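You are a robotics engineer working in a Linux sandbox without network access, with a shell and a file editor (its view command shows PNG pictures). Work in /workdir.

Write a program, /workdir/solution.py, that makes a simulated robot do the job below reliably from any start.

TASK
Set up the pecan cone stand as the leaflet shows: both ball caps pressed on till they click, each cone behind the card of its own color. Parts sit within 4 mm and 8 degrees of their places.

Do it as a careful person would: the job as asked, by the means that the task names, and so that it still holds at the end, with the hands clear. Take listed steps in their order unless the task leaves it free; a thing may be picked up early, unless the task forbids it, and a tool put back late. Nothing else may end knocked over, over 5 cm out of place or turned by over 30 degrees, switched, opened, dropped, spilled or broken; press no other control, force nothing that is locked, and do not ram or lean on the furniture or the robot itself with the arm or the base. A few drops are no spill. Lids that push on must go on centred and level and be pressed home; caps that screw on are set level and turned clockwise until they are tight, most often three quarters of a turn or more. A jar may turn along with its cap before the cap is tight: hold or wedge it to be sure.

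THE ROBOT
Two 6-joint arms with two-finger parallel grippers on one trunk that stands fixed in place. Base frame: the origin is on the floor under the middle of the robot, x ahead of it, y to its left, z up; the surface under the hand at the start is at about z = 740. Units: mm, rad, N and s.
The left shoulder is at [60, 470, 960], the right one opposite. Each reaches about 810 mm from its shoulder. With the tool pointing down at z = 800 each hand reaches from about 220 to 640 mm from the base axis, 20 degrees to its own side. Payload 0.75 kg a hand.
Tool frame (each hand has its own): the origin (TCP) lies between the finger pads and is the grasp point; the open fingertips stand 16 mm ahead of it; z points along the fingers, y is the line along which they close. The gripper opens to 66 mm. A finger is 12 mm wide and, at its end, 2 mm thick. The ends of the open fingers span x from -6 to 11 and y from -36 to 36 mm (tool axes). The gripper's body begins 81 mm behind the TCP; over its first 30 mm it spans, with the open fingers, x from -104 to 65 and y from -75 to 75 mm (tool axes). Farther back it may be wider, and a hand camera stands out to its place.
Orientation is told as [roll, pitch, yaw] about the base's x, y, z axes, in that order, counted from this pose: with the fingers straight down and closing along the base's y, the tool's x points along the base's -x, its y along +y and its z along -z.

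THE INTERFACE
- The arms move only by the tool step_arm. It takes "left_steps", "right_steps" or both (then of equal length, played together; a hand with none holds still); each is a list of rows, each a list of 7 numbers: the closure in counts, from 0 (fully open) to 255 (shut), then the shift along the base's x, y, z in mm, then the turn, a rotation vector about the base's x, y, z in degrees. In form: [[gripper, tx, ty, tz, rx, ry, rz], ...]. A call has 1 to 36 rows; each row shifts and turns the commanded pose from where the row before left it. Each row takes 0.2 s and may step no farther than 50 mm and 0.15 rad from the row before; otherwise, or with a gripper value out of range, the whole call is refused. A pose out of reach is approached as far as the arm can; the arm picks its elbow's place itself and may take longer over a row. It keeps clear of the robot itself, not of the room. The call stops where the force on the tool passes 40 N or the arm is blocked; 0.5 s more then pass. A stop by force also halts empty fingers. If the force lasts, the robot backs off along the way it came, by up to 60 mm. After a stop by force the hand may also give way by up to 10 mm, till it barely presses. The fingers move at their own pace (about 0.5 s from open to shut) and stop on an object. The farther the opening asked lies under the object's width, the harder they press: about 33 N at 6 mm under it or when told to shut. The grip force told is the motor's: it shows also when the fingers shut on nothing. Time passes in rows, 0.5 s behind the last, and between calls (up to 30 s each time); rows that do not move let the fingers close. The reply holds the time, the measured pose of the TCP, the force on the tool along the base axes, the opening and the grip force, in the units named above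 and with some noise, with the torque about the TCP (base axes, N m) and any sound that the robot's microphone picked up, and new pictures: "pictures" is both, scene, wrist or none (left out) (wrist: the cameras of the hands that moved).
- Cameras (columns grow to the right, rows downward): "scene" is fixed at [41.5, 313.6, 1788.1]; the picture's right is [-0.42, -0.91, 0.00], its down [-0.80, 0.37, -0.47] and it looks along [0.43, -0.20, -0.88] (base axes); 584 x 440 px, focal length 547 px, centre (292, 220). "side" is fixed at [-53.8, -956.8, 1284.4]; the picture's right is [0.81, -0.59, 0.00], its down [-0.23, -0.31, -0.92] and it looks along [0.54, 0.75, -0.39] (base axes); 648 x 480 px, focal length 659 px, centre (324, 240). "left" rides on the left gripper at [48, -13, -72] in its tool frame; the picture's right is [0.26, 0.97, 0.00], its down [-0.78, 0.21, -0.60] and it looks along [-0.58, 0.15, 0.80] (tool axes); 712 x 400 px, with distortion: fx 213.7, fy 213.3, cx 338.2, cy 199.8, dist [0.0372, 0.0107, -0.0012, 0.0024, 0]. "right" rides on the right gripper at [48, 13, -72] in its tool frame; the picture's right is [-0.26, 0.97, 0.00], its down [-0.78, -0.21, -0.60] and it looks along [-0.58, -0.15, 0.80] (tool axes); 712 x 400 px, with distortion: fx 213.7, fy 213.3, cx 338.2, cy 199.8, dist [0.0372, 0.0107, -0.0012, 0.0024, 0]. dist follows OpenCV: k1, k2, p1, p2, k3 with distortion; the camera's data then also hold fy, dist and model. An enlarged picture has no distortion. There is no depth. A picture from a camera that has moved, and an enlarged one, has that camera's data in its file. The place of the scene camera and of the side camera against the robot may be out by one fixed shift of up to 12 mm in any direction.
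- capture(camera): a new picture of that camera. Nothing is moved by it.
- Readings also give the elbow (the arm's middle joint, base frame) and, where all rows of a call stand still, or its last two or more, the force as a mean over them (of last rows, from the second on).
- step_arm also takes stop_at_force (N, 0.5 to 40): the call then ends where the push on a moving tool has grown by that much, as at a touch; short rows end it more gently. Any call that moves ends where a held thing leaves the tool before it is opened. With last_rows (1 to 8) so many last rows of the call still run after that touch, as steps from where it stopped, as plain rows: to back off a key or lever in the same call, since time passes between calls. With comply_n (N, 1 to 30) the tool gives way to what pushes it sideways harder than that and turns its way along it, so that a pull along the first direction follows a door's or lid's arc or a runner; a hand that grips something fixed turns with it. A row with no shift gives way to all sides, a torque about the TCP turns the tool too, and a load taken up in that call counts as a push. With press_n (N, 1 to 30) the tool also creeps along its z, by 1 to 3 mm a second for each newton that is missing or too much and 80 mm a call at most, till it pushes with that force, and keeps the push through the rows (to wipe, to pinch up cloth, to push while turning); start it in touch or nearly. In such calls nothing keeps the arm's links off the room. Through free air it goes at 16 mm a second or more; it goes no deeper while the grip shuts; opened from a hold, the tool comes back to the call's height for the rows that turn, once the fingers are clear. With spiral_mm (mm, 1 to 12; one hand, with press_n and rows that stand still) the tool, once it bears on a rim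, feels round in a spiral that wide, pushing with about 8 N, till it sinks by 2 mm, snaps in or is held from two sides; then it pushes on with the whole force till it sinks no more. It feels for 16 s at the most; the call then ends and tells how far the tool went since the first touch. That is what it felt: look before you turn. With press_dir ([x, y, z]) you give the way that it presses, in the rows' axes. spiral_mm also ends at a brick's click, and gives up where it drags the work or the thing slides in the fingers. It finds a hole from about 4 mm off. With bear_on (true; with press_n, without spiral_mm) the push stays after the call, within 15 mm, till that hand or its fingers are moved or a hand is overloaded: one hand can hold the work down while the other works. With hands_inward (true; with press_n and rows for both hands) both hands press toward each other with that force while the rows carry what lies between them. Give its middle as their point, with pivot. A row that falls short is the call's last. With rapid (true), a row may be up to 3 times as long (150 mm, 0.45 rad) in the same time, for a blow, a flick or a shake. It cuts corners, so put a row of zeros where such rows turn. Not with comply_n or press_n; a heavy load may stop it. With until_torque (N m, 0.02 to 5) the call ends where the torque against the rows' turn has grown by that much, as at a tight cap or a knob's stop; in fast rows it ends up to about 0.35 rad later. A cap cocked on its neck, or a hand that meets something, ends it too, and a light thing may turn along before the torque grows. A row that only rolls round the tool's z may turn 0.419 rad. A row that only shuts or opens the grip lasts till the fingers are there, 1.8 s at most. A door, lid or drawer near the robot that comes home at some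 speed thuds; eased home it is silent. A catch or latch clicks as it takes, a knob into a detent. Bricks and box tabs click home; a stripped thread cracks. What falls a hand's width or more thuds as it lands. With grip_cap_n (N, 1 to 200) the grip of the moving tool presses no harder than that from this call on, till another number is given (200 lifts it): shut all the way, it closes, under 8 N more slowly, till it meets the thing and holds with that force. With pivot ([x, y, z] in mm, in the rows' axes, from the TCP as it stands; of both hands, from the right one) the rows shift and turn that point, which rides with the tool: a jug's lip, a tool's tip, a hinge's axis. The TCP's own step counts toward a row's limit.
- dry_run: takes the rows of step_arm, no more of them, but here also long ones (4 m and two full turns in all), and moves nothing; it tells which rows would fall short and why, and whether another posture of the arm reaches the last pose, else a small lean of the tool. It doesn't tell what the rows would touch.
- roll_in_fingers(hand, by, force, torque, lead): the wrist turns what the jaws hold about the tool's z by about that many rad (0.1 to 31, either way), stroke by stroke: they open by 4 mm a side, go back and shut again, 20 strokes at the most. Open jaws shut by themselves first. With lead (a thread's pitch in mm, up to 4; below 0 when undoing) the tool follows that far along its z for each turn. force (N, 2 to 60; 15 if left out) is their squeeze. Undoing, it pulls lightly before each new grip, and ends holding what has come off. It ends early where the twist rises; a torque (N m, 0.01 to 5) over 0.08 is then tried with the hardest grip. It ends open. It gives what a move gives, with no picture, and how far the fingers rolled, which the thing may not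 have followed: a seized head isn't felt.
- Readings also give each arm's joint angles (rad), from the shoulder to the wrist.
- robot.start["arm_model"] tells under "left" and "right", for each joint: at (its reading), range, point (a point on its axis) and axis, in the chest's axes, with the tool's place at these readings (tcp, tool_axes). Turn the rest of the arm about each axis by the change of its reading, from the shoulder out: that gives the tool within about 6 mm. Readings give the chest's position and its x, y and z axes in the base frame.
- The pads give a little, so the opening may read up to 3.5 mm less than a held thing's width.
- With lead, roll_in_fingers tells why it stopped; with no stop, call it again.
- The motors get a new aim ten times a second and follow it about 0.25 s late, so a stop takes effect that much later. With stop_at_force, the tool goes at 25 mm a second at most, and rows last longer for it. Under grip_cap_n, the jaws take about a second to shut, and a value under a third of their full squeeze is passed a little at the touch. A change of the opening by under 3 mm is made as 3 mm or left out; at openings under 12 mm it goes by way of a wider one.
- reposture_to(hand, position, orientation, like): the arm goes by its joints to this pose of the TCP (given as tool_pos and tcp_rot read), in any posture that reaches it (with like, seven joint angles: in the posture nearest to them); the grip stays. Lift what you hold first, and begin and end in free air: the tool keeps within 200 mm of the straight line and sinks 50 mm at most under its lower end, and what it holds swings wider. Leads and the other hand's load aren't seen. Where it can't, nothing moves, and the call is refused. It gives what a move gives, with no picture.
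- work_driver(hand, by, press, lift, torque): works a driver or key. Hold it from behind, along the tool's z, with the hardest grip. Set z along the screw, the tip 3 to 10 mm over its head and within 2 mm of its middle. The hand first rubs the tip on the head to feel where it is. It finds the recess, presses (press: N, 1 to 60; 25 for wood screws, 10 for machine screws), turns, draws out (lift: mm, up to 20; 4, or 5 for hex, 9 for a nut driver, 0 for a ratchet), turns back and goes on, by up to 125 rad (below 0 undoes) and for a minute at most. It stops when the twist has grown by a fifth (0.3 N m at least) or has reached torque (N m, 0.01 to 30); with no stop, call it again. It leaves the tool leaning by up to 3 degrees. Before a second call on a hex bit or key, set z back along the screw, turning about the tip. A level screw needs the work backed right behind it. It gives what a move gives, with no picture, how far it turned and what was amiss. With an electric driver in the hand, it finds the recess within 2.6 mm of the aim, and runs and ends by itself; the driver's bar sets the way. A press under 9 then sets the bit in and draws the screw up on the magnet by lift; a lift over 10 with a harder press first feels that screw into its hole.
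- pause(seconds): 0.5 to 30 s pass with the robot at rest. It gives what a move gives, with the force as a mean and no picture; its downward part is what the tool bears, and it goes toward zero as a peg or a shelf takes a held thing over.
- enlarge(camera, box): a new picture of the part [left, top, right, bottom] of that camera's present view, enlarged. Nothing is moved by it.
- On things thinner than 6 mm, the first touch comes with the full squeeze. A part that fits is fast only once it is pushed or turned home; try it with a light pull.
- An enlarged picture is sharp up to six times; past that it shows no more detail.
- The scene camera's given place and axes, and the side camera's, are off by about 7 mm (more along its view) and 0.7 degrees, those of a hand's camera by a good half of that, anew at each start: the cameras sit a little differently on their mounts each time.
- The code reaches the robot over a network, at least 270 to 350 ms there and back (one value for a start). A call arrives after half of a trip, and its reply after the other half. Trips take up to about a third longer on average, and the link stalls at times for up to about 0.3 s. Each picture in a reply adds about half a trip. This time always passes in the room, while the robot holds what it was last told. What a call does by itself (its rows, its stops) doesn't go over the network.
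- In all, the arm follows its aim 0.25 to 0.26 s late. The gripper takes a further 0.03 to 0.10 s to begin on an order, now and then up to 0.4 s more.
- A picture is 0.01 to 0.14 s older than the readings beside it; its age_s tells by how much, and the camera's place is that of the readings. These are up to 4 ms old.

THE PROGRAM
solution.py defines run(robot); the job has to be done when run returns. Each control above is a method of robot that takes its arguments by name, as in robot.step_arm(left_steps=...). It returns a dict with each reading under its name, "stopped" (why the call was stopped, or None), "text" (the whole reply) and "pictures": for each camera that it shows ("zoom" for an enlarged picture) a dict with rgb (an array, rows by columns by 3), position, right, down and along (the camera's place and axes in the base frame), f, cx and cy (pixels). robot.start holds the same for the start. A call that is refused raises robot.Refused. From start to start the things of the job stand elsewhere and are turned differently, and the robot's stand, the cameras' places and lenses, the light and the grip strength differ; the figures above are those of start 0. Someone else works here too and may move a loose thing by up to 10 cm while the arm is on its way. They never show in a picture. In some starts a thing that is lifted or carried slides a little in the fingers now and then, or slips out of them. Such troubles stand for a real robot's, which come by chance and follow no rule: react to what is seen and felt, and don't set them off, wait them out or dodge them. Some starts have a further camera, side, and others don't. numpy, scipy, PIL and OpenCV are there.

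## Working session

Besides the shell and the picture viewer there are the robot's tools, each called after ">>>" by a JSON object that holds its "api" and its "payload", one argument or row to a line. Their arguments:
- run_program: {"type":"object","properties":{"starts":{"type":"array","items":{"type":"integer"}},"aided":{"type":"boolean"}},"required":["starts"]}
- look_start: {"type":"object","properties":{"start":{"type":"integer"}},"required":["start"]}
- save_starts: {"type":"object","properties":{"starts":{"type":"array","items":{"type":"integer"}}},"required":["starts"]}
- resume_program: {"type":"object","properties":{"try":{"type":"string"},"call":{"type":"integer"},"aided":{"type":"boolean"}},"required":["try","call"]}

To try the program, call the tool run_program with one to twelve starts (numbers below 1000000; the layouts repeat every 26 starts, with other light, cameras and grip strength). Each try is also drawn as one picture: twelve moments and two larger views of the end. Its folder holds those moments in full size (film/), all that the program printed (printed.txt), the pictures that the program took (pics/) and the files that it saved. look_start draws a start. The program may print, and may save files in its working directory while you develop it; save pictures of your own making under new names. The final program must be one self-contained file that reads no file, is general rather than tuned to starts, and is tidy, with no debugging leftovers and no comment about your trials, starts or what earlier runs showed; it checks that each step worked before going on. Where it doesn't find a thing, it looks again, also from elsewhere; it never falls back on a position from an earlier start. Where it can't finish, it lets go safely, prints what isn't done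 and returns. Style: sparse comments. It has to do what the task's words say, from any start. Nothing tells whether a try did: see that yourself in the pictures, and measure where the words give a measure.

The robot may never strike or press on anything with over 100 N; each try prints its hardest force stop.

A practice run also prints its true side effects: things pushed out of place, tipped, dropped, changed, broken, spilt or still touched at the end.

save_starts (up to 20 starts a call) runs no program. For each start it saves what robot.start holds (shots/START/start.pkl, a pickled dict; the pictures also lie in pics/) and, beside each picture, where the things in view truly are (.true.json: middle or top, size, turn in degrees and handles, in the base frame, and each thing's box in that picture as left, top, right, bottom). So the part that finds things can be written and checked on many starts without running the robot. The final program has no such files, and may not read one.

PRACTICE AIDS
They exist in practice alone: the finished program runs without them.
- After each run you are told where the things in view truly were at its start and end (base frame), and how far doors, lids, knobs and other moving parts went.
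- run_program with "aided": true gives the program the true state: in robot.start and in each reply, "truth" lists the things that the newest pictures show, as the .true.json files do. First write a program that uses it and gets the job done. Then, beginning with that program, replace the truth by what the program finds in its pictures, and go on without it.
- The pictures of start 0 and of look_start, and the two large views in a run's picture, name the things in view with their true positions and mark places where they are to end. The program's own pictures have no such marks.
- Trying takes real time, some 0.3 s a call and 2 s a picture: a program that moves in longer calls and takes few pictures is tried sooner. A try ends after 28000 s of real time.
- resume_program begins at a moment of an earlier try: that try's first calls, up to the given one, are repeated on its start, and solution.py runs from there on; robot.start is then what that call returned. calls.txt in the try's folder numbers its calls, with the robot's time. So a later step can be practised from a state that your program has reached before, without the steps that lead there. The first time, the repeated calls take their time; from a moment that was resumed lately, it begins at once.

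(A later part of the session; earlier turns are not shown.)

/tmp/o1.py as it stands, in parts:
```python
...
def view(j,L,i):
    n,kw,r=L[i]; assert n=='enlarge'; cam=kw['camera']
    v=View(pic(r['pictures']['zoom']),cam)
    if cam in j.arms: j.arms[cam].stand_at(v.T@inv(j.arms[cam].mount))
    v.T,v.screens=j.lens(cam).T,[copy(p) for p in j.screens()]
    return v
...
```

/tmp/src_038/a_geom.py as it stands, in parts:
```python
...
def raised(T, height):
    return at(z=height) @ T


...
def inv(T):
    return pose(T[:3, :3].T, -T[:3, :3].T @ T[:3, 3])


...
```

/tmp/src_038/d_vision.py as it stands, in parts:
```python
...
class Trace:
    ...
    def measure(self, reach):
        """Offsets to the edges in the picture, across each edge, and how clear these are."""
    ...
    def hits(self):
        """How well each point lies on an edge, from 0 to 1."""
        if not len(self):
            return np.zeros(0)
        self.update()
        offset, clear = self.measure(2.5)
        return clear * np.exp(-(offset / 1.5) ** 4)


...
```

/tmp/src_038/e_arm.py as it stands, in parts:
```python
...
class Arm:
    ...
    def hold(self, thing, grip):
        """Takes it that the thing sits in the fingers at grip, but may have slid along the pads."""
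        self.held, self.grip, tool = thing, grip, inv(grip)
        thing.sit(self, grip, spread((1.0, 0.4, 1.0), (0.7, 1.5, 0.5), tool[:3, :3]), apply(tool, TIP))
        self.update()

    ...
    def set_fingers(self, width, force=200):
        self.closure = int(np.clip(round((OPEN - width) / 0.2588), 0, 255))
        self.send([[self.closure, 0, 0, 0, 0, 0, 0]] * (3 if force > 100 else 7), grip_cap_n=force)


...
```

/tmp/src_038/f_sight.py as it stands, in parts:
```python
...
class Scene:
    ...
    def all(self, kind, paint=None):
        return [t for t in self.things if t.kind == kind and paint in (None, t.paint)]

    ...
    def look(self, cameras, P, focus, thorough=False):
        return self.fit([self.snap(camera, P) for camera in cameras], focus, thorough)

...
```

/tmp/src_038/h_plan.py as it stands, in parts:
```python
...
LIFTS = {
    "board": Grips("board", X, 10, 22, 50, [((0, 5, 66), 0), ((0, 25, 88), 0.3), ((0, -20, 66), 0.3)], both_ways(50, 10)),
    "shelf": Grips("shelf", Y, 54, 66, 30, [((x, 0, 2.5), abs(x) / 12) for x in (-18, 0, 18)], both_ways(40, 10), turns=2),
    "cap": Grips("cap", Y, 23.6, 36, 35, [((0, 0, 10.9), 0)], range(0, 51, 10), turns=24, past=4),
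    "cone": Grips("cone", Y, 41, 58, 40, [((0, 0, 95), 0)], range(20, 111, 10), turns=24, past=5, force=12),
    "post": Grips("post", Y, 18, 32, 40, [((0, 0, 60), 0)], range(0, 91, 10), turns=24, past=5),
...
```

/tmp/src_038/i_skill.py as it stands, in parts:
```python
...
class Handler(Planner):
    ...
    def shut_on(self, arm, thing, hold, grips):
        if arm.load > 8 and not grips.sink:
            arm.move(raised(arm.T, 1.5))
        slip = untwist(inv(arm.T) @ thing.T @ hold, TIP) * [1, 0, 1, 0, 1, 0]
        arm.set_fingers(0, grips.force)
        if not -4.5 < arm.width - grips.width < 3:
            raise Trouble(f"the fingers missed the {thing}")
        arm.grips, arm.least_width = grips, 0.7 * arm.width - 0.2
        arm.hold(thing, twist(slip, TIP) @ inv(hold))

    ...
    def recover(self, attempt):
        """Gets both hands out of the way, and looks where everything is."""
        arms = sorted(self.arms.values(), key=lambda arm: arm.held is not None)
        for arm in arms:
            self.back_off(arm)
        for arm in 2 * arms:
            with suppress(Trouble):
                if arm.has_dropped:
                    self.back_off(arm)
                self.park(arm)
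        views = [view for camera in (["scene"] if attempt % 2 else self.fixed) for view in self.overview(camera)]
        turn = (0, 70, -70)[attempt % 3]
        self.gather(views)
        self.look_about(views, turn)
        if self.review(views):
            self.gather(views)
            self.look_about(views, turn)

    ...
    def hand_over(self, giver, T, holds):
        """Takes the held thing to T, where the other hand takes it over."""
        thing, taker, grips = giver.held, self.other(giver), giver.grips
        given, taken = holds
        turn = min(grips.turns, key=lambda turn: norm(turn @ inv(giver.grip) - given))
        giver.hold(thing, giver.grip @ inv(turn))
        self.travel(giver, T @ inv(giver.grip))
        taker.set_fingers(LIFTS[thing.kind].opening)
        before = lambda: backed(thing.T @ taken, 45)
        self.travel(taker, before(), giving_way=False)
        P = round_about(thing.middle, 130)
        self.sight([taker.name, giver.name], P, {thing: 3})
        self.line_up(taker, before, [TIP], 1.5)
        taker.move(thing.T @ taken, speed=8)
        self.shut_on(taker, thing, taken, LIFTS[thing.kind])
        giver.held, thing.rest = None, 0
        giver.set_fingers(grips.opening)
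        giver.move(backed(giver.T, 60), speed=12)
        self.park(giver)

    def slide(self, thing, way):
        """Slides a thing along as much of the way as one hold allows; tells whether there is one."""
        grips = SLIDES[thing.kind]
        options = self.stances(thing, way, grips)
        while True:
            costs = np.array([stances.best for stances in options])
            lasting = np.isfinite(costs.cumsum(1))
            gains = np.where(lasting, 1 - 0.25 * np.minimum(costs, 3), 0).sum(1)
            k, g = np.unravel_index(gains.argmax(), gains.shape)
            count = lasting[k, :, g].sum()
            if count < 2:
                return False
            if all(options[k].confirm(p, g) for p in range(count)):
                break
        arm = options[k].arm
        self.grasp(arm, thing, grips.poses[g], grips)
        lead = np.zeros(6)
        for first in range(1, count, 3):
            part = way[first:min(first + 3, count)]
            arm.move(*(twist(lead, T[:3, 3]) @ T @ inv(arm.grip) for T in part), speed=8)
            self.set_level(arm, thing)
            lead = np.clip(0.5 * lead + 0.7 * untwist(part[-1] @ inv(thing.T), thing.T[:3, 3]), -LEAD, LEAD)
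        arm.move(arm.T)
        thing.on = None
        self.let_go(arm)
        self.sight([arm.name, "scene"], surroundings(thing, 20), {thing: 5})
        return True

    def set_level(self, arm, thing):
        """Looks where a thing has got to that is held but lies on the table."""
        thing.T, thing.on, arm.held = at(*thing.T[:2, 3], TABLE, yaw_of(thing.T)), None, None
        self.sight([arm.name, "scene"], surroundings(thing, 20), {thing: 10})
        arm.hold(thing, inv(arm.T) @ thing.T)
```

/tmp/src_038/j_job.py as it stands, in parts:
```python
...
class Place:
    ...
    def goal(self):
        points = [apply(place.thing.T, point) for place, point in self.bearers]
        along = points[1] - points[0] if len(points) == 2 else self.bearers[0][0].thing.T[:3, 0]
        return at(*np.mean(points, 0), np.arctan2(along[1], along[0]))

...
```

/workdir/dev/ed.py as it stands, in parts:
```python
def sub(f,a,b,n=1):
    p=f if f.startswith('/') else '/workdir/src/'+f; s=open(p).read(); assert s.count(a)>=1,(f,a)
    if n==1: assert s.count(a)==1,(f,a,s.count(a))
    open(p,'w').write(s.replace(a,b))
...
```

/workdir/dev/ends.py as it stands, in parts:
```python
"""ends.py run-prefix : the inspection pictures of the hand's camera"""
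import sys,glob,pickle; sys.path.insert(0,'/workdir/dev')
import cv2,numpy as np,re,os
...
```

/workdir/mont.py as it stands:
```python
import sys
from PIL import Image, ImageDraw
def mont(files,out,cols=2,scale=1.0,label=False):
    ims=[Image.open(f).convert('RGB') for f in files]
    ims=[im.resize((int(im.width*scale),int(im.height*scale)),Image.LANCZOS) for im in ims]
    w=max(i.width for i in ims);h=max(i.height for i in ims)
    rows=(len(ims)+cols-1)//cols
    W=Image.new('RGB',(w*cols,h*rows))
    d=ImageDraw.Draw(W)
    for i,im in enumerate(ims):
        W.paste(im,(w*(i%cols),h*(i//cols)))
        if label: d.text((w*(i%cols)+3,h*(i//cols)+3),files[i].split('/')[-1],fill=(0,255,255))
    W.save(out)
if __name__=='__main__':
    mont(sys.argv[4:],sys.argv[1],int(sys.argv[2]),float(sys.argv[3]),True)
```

View /tmp/ends.png

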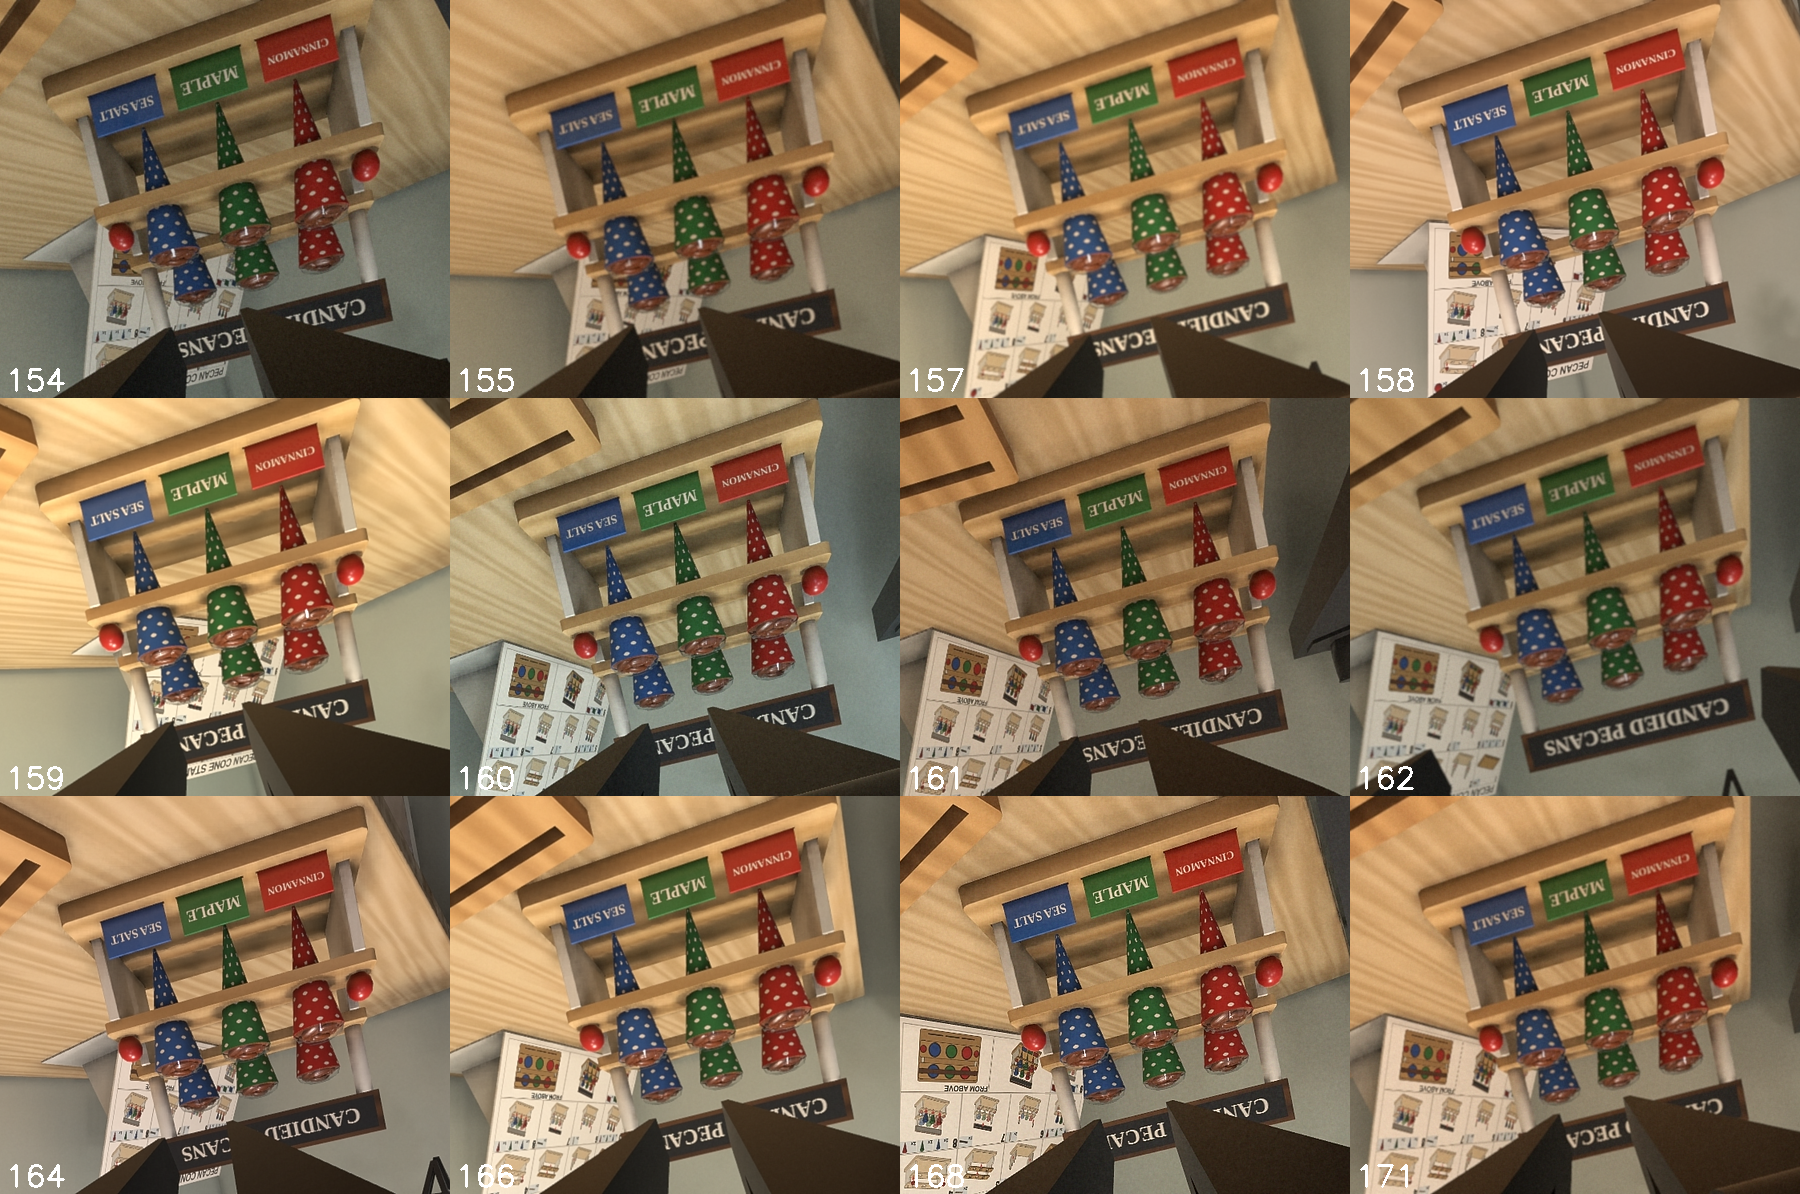

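```bash
cd /workdir && for s in 154 159; do grep -v descend runs/038_start$s/dev.txt | awk '/grasp .* cap/{f=1} f{print} /grasp .* cone/{if(f)exit}' | grep -v -E "move miss|review \[\]|set_fing|push" | cut -c1-210; echo; done; grep -h -A0 -E "set_fingers 0 -> [0-2]\.[0-9]$" runs/03[4-8]*/dev.txt | awk '{print $NF}' | sort | uniq -c;  grep -B8 -A3 "TROUBLE out of" runs/038_start160/dev.txt | cut -c1-200
```

```text
[325] grasp right cap at [ 312. -182.  740.] lean 10
[330] look42 right0.89 cap 0.80 d[-0.5  1.   0. ] [ 0.   0.  -0.2] rb[-0.7 -0.5 -0.4]0.14 0.1s
[338] put_up right left ball cap
[345] look43 right0.79,scene0.78,side0.72 cap 0.80 d[-0.2 -1.1  1.4] [ 0.4 -0.1  0.1] | base 0.80 d[-0.2 -0.8 -0. ] [ 0.  -0.  -0.1] rb[-0.6 -0.2  0.3]0.35 1.4s
[349] look44 right0.76,scene0.77,side0.81 cap 0.81 d[ 0.2  0.  -0.2] [-0.5 -0.2 -0.1] | base 0.77 d[-0.1 -0.   0. ] [-0.  0.  0.] rb[-0.3 -0.1  0.4]0.41 1.4s
[352] holds True left ball cap off [-1.7  0.2  0.4] tilt 0.3
[359] look45 right0.67,scene0.76,side0.81 cap 0.60 d[-0.3 -1.2  1.2] [ 0.3  0.4 -0. ] | base 0.73 d[ 0.2  0.1 -0. ] [-0.   0.  -0.1] rb[-0.5 -0.2  0.6]0.17 1.4s
[364] look46 right0.74,scene0.78,side0.83 cap 0.76 d[0.4 1.3 4.2] [-0.6 -0.2  0.1] | base 0.77 d[ 0.2  0.4 -0. ] [ 0.  -0.  -0.1] rb[-0.3 -0.2  0.6]0.17 1.3s
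[369] holds True left ball cap off [-1.4  1.4  1.9] tilt 0.6
[377] look47 right0.63,scene0.81,side0.77 cap 0.43 d[-1.  -1.7 -3.7] [ 0.6  0.2 -0.1] | base 0.75 d[-0.2 -0.1  0. ] [ 0.  -0.   0.2] rb[-0.6 -0.4  1. ]0.32 1.4s
[377] TROUBLE the cap isn't to be seen where it should be
[377] recover ...
[390] recover lost []
[390] CHECKPOINT recover wall 1104s
[390] put_up right left ball cap
[396] look48 right0.69,scene0.85,side0.97 cap 0.31 d[-2.  -0.5  2.4] [-0.5  0.3 -0.3] | base 0.83 d[0.6 0.6 0. ] [-0.   0.  -0.1] rb[-0.4 -0.8  0.6]0.22 1.2s
[396] TROUBLE the cap isn't to be seen where it should be
[396] recover ...
[406] recover lost []
[406] CHECKPOINT recover wall 1158s
[406] lay [ 270. -440.  740.]
[411] look49 right0.24,scene0.00,side0.60 cap 0.20 d[0.1 0.1 1.9] [-0.  -0.5 -0. ] rb[0. 0. 0.]0.00 0.6s
[411] TROUBLE the cap isn't to be seen where it should be
[416] recover ...
[432] look50 right0.83  rb[0.2 0.3 0.2]0.13 0.3s
[432] recover lost []
[432] CHECKPOINT recover wall 1219s
[432] grasp right cap at [ 283. -292.  740.] lean 10
[436] look51 right0.88 cap 0.80 d[-0.6  0.4  0. ] [0.  0.  0.1] rb[-0.7 -0.1 -0. ]0.08 0.3s
[444] put_up right left ball cap
[450] look52 right0.81,scene0.84,side0.90 cap 0.89 d[-0.9 -0.1  1.9] [ 0.4 -0.1 -0. ] | base 0.83 d[-0.5 -0.2  0. ] [ 0.  0. -0.] rb[-0.6 -0.4  0.6]0.16 0.4s
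[454] look53 right0.81,scene0.84,side0.90 cap 0.86 d[ 0.1  0.1 -0.3] [-0. -0.  0.] | base 0.83 d[0.1 0.  0. ] [ 0. -0. -0.] rb[-0.6 -0.4  0.4]0.10 0.5s
[459] holds True left ball cap off [-1.3  0.1  1.1] tilt 0.2
[466] look54 right0.79,scene0.88,side0.91 cap 0.82 d[0.5 1.6 5. ] [-0.4  0.1 -0.1] | base 0.83 d[-0.2 -0.4  0. ] [-0.  0.  0.] rb[-0.4 -0.1  0.4]0.08 1.5s
[471] look55 right0.79,scene0.85,side0.91 cap 0.83 d[-1.   0.8  1.2] [-0.3  0.3 -0.3] rb[-0.4 -0.3  0.5]0.15 0.6s
[481] !! None ['heard: snap']
[486] look56 right0.77,scene0.84,side0.91 cap 0.83 d[-0.3 -0.6 -0.9] [-0.  0.  0.] | base 0.83 d[-0.  -0.4 -0. ] [ 0. -0.  0.] rb[-0.5 -0.5  0.6]0.15 0.4s
[486] CHECKPOINT left ball cap wall 1332s
[486] grasp right cap at [ 275. -439.  740.] lean 10
[491] look57 right0.76 cap 0.77 d[0.5 0.1 0. ] [-0.   0.  -0.1] rb[-0.1 -0.   0.1]0.01 0.4s
[500] put_up right right ball cap
[506] look58 right0.75,scene0.89,side0.81 cap 0.69 d[0.  0.2 0.9] [-0.1  0.1  0.2] | base 0.81 d[0.2 0.8 0. ] [-0.   0.   0.1] rb[0.2 0.6 0.4]0.42 1.8s
[510] look59 right0.75,scene0.87,side0.82 cap 0.80 d[ 0.1  0.2 -0.3] [-0.   0.1  0.1] | base 0.80 d[-0.  -0.1  0. ] [ 0. -0.  0.] rb[0.3 0.5 0.4]0.43 0.7s
[514] holds True right ball cap off [-0.4  0.4  0.4] tilt 0.1
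[517] !! None ['heard: snap']
[523] look60 right0.74,scene0.88,side0.78 cap 0.81 d[-0.1  0.5  0.1] [-0.3  0.3 -0.2] rb[0.4 0.3 0.5]0.47 0.6s
[523] CHECKPOINT right ball cap wall 1419s
[523] grasp left blue cone at [302. 404. 741.] lean 29

[281] grasp right cap at [ 306. -232.  740.] lean 20
[285] look42 right0.70 cap 0.75 d[0.5 0.1 0. ] [0.  0.  0.2] rb[-0.1 -0.   0.1]0.01 0.3s
[292] put_up right left ball cap
[298] look43 right0.82,scene0.89 cap 0.89 d[ 0.  -0.2 -0.3] [-0.2  0.3  0.1] | base 0.85 d[-0.1  0.1  0. ] [-0.   0.   0.1] rb[ 0.4  0.2 -0. ]0.16 0.3s
[301] look44 right0.81,scene0.89 cap 0.87 d[-0.   0.2  0.4] [-0.1  0.1 -0.1] | base 0.84 d[-0.1 -0.3  0. ] [ 0. -0.  0.] rb[0.4 0.4 0.1]0.23 0.3s
[305] holds True left ball cap off [-1.1  0.5  1.5] tilt 0.2
[308] !! None ['heard: snap']
[313] look45 right0.87,scene0.91 cap 0.90 d[-0.2  0.9  0.5] [-0.  -0.  -0.2] rb[ 0.2  0.2 -0.1]0.06 0.3s
[313] CHECKPOINT left ball cap wall 870s
[313] grasp right cap at [ 328. -168.  740.] lean 10
[317] look46 right0.81 cap 0.84 d[0.3 0.8 0. ] [0.  0.  0.3] rb[0.5 0.5 1.2]0.24 0.3s
[323] put_up right right ball cap
[327] look47 right0.72,scene0.93 cap 0.40 d[-0.   0.6 -0.4] [-0.  -0.2  0.1] | base 0.83 d[-0.  -0.1  0. ] [-0.  0.  0.] rb[-0.4  0.4 -0.1]0.28 1.1s
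[327] TROUBLE the cap isn't to be seen where it should be
[327] recover ...
[337] recover lost []
[337] CHECKPOINT recover wall 934s
[337] put_up right right ball cap
[342] look48 right0.85,scene0.89 cap 0.84 d[-0.6 -0.5  2.1] [-0.3 -0.3  0.1] | base 0.89 d[0.2 0.1 0. ] [ 0. -0. -0.] rb[-0.2  0.3 -0.4]0.27 0.3s
[345] look49 right0.86,scene0.88 cap 0.84 d[-0.2 -0.1 -0.2] [ 0.3 -0.1  0. ] | base 0.88 d[-0.1 -0.1  0. ] [-0.  0. -0.] rb[-0.5  0.1 -0.6]0.28 0.3s
[351] holds True right ball cap off [0.2 0.9 0.6] tilt 0.3
[353] !! None ['heard: snap']
[358] look50 right0.82,scene0.87 cap 0.81 d[-0.1  1.4 -0.2] [-0.  -0.1 -0.4] rb[-0.1  0.4 -0.2]0.22 0.3s
[358] CHECKPOINT right ball cap wall 1001s
[358] grasp left blue cone at [339. 409. 741.] lean 29

    108 --
     25 0.0
      1 0.4
     12 0.5
     23 0.6
     28 0.7
     19 0.8
      1 1.0
[131] move miss [-3.5 -3.5 -0.3] [ 0.3 -0.1 -2.2] z 765.8 F [-9.0, 4.3, 4.2]
[133] look13 left0.92,scene0.95 base 0.95 d[1.4 0.2 0. ] [0.  0.  0.4] lb[ 0.2 -0.4 -0.5]0.13 0.3s
[134] move miss [-6.1 -5.7 -0.4] [ 0.1 -0.2 -2. ] z 766.1 F [-12.6, 9.2, 3.1]
[136] look14 left0.86,scene0.96 base 0.93 d[0.4 1.7 0. ] [ 0.   0.  -0.2] lb[ 0.3 -0.3 -1.2]0.25 0.2s
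[137] move miss [-6.8 -6.4 -0. ] [-0.2  0.1 -1.7] z 765.2 F [-14.3, 9.6, 2.8]
[139] look15 left0.93,scene0.96 base 0.96 d[0.8 1.  0. ] [ 0.   0.  -0.1] lb[ 0.5 -0.2 -1.4]0.36 0.3s
[140] move miss [ 0.   1.5 -0.3] [ 0.  -0.1  0.1] z 765.4 F [-16.2, 9.5, 2.7]
[141] set_fingers 17.5 -> 17.6
[141] TROUBLE out of the left arm's reach
[141] recover ...
[153] review []
[153] recover lost []
```

```bash
cd /workdir && python3 mont.py /tmp/a.png 1 0.8 runs/038_start154/looks/{043,045,047,048}.jpg; grep -v descend runs/038_start154/dev.txt | sed -n '/^\[338\]/,/^\[377\] TROUBLE/p' | cut -c1-200 | grep -v look
```

```text
[338] move miss [0.4 0.5 1.1] [0.  0.2 0.2] z 796.1 F [1.0, 1.1, -7.2]
[338] put_up right left ball cap
[351] move miss [0.9 0.8 1.2] [ 0.5 -0.2 -0.2] z 864.6 F [-7.3, -14.8, -1.0]
[352] move miss [ 1.4 -1.  -2.5] [-0.2 -0.3 -0.2] z 860.2 F [4.9, 10.4, 9.3]
[352] holds True left ball cap off [-1.7  0.2  0.4] tilt 0.3
[353] push (9, 9, 9) at [272.8  86.8 860. ] F [3.0, 7.8, 9.7] w 21.8 
[354] push (13, 13, 13) at [273.1  86.6 859.9] F [2.2, 5.6, 13.8] w 21.8 
[355] push (16, 16, 16) at [273.1  85.4 853.6] F [3.1, 6.9, 14.1] w 21.8 
[356] push (0, 0) at [273.   85.4 853.7] F [2.2, 5.6, 5.3] w 21.8 
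[360] move miss [-0.6 -2.1 -0.8] [-0.4 -0.  -0. ] z 877.6 F [2.6, 5.9, -4.5]
[368] move miss [ 0.6 -0.4 -2.8] [-0.3 -0.  -0.1] z 863.2 F [-1.6, -4.3, 5.3]
[369] move miss [ 0.5 -2.  -3.9] [-0.6  0.1 -0.2] z 856.3 F [-1.0, -2.9, 5.0]
[369] holds True left ball cap off [-1.4  1.4  1.9] tilt 0.6
[370] push (9, 9, 9) at [272.8  88.  854.9] F [-1.5, -2.6, 6.0] w 20.7 
[371] push (13, 13, 13) at [273.   88.2 853.8] F [2.7, 4.5, 13.9] w 20.4 
[372] push (16, 16, 16) at [272.8  88.3 853.7] F [-3.2, -8.0, 16.6] w 20.4 
[373] push (19, 19, 19) at [272.8  88.3 853.5] F [-5.1, -11.7, 20.8] w 20.4 
[374] push (0, 0) at [272.7  87.8 854. ] F [-0.5, -0.1, 3.4] w 20.4 
[377] TROUBLE the cap isn't to be seen where it should be
```

View /tmp/a.png

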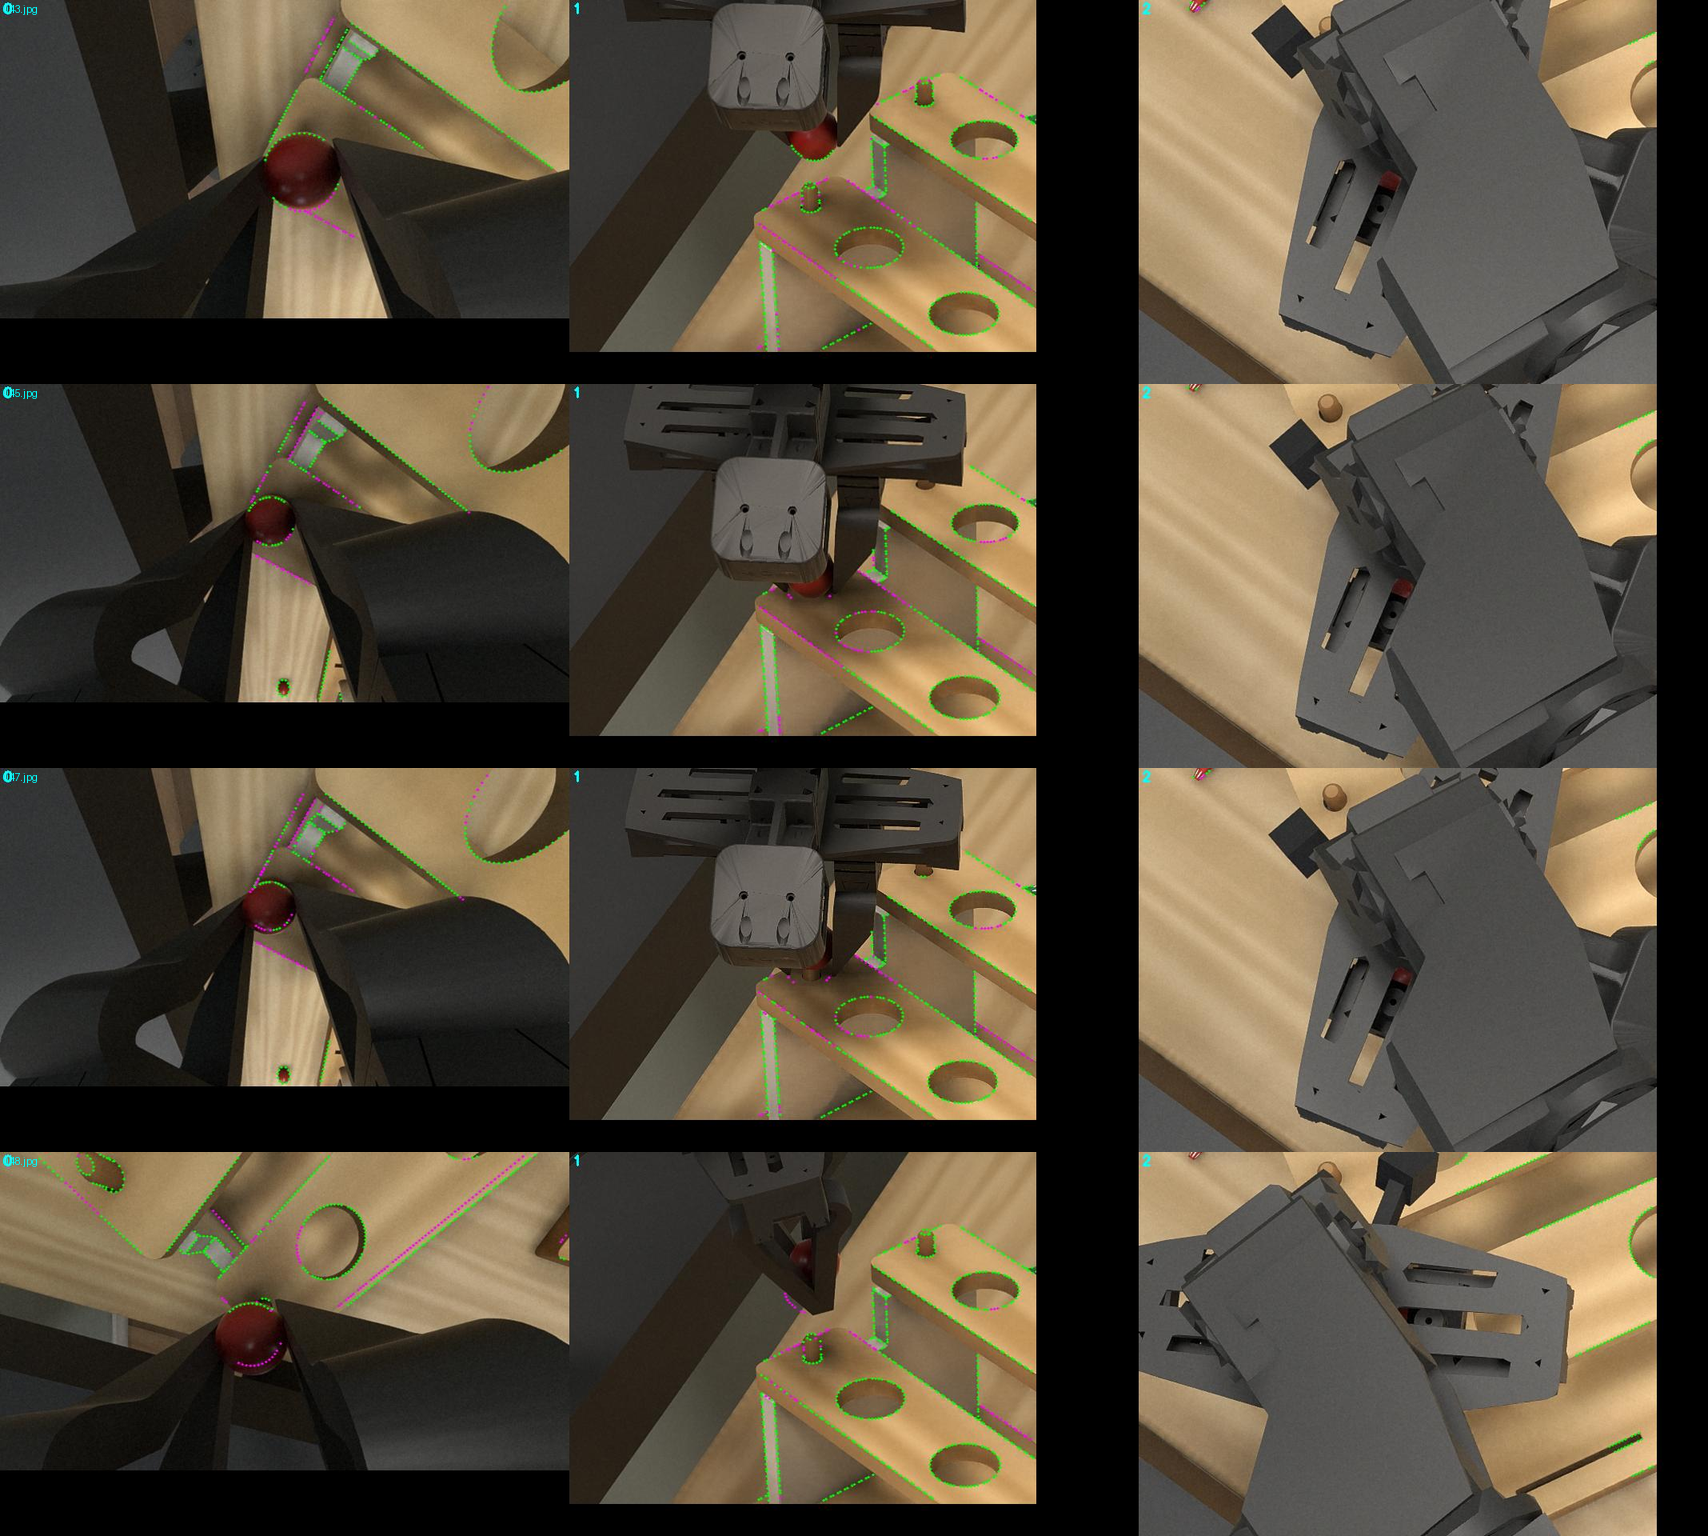

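```bash
cd /workdir && python3 mont.py /tmp/a.png 1 1 runs/038_start159/looks/{046,047,048}.jpg; grep -v descend runs/038_start159/dev.txt | sed -n '/^\[313\] grasp/,/^\[327\] TROUBLE/p' | cut -c1-200 | grep -v look; grep -v descend runs/037_start143/dev.txt | grep -B16 "TROUBLE the cap" | cut -c1-200
```

```text
[313] grasp right cap at [ 328. -168.  740.] lean 10
[314] set_fingers 36 -> 36.1
[318] review []
[320] move miss [-0.3 -0.6 -0.1] [-0.1  0.1  0.1] z 763.4 F [0.6, 1.2, 3.1]
[321] set_fingers 0 -> 22.0
[322] move miss [1.2 0.6 1.2] [ 0.3 -0.2  0. ] z 774.3 F [2.1, 1.0, -5.3]
[323] move miss [-0.9 -0.8  0.8] [-0.2  0.1 -0.1] z 798.4 F [-0.3, 0.6, -6.4]
[323] put_up right right ball cap
[327] TROUBLE the cap isn't to be seen where it should be
[384] move miss [ 1.3 -1.1 -0.6] [ 0.  -0.  -0.3] z 857.2 F [-3.4, -3.2, 1.8]
[384] holds True right ball cap off [-1.6  0.5 -1.4] tilt 0.0
[385] push (9, 9, 9) at [480.2 -31.7 855. ] F [-6.7, -6.6, 5.7] w 21.9 
[386] push (13, 13, 13) at [481.  -31.9 854.7] F [5.1, 4.7, 15.9] w 21.9 
[387] push (16, 16, 16) at [481.2 -32.1 854.5] F [-2.0, -2.7, 19.6] w 21.9 
[388] push (19, 19, 19) at [481.2 -32.2 854.4] F [2.1, 2.1, 25.0] w 21.9 
[389] push (0, 0) at [482.4 -32.1 854.8] F [2.7, 2.7, 7.9] w 21.9 
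[391] look50 right0.83,scene0.85 cap 0.71 d[-0.1  0.2 -0.2] [ 0.1 -0.1 -0.1] | base 0.85 d[0.4 0.4 0. ] [ 0.  -0.  -0.1] rb[-0.3 -0.   0.8]0.21 1.6s
[392] move miss [-0.1 -1.5 -3. ] [-0.4  0.6 -0.3] z 879.6 F [3.0, 3.4, -4.5]
[395] look51 right0.80,scene0.86 cap 0.56 d[-0.  -0.3  0.1] [0.  0.2 0. ] | base 0.82 d[-0.2 -0.3  0. ] [-0. -0.  0.] rb[-0.5 -0.3  0.7]0.20 1.6s
[398] move miss [ 1.  -0.7  0.5] [ 0.   0.3 -0.3] z 864.0 F [2.6, 1.8, 3.0]
[399] move miss [ 0.9 -1.3  1.3] [ 0.1  0.3 -0.4] z 855.2 F [-0.7, 1.5, 2.4]
[399] holds False right ball cap off [-1.3  0.9 -3.3] tilt 0.3
[401] look52 right0.83,scene0.85 cap 0.71 d[-0.1  0.3 -0.1] [ 0.  -0.1 -0. ] | base 0.83 d[0.2 0.3 0. ] [-0.  0. -0.] rb[-0.4  0.   0.7]0.23 2.1s
[402] move miss [-0.1 -1.4 -3.5] [-0.3  0.3 -0.3] z 880.0 F [2.8, 3.0, -5.0]
[405] look53 right0.79,scene0.88 cap 0.43 d[-0.  -0.2 -0.3] [-0.   0.   0.1] | base 0.82 d[-0.2 -0.4  0. ] [-0.   0.   0.1] rb[-0.6 -0.1  0.7]0.19 1.4s
[405] TROUBLE the cap isn't to be seen where it should be
```

View /tmp/a.png

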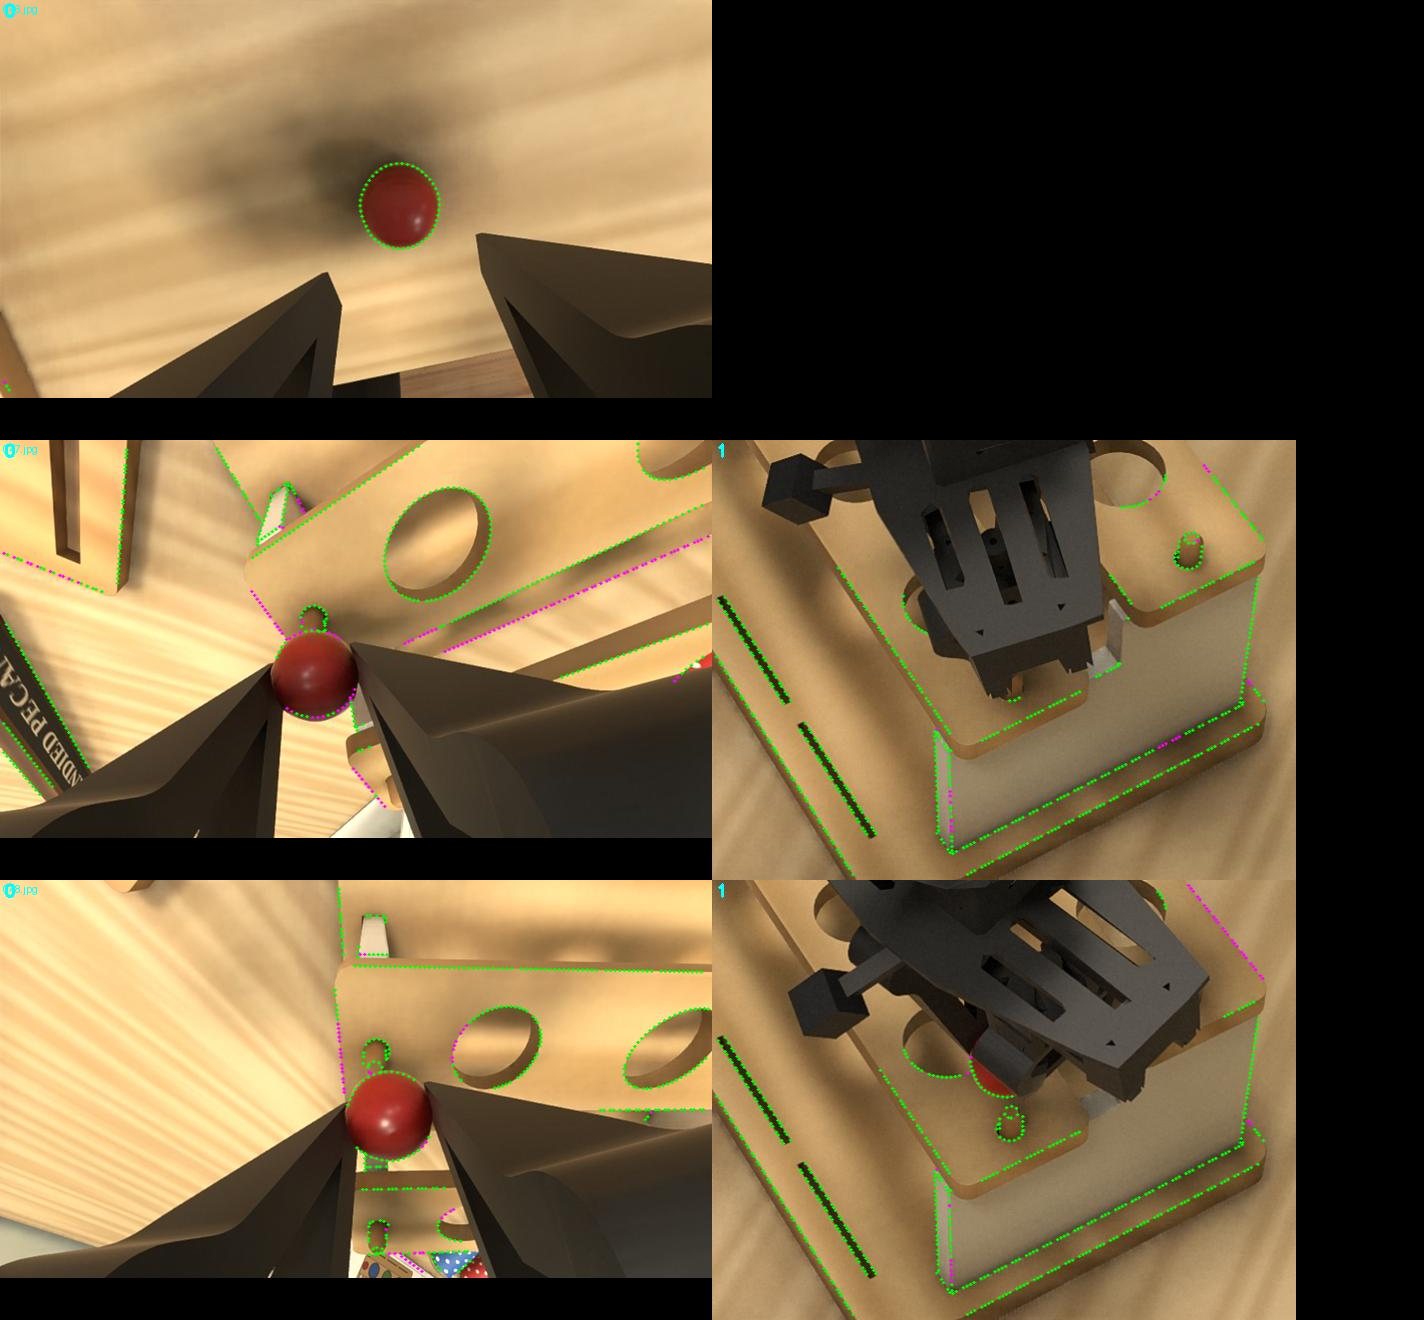

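```bash
cd /workdir && cat > /tmp/e6.py <<'EOF'
import sys; sys.path.insert(0,'/workdir/dev')
from ed import *
sub('d_vision.py','''        offset, clear = self.measure(2.5)
        return clear * np.exp(-(offset / 1.5) ** 4)
''','''        reach = max(2.5, 1.25 * self.view.f / self.depth.mean() * self.red.all())
        offset, clear = self.measure(reach)
        return clear * np.exp(-(offset / (0.6 * reach)) ** 4)
''')
sub('j_job.py','''                return True
            look()
            # a cap that is half way down its peg rights itself when it is let go
''','''                return True
            # if the hand has gone deeper than the cap can, the fingers have slid
            arm.hold(thing, inv(arm.T) @ raised(thing.T, max(goal[2, 3] - thing.T[2, 3], 0)))
            look()
            # a cap that is half way down its peg rights itself when it is let go
''')
sub('i_skill.py','''        if not -4.5 < arm.width - grips.width < 3:''','''        if not max(grips.width - 4.5, 0.2) < arm.width < grips.width + 3:''')
sub('i_skill.py','''        self.shut_on(taker, thing, taken, LIFTS[thing.kind])
''','''        with suppress(Trouble):
            # this is stopped if it pulls the thing out of the giver's fingers, which does no harm
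            taker.set_fingers(0, LIFTS[thing.kind].force)
        self.shut_on(taker, thing, taken, LIFTS[thing.kind])
''')
EOF
python3 /tmp/e6.py; for d in runs/03[56]*; do grep -q "TEST DROP cap" $d/dev.txt && { echo "== $d"; grep -v descend $d/dev.txt | grep -E "TEST|TROUBLE|recover lost|grasp .* cap|heard|CHECKPOINT .*cap|END" | awk '/TEST DROP cap/{f=1} f{print}' | cut -c1-130 | head -24; }; done
```

```text
== runs/035_start81
[347] TEST DROP cap from [333. -65. 862.]
[348] !! None ['heard: thud']
[349] TROUBLE the cap slipped out (test)
[399] recover lost ['cap']
[399] grasp right cap at [ 305. -234.  740.] lean 10
[451] !! None ['heard: snap']
[456] CHECKPOINT left ball cap wall 1035s
[456] TROUBLE there is no part for the right ball cap
[472] recover lost []
[472] grasp right cap at [291.  70. 838.] lean 10
[486] TEST DROP cap from [297.  71. 874.]
[488] TROUBLE the cap slipped out (test)
[503] recover lost []
[503] grasp right cap at [294.  72. 848.] lean 20
[524] TROUBLE the base isn't to be seen where it should be
[527] !! stopped in row 14 (right hand): the held thing left the tool; the commanded pose is now the measured one ['heard: thud, t
[527] TROUBLE the cap slipped out of the right hand
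[541] TROUBLE the cap slipped out of the right hand
[542] TROUBLE the cap slipped out of the right hand
[546] TROUBLE the cap slipped out of the right hand
[553] TROUBLE the cap slipped out of the right hand
[554] TROUBLE the cap slipped out of the right hand
[558] TROUBLE the cap slipped out of the right hand
[558] recover lost ['base']
```

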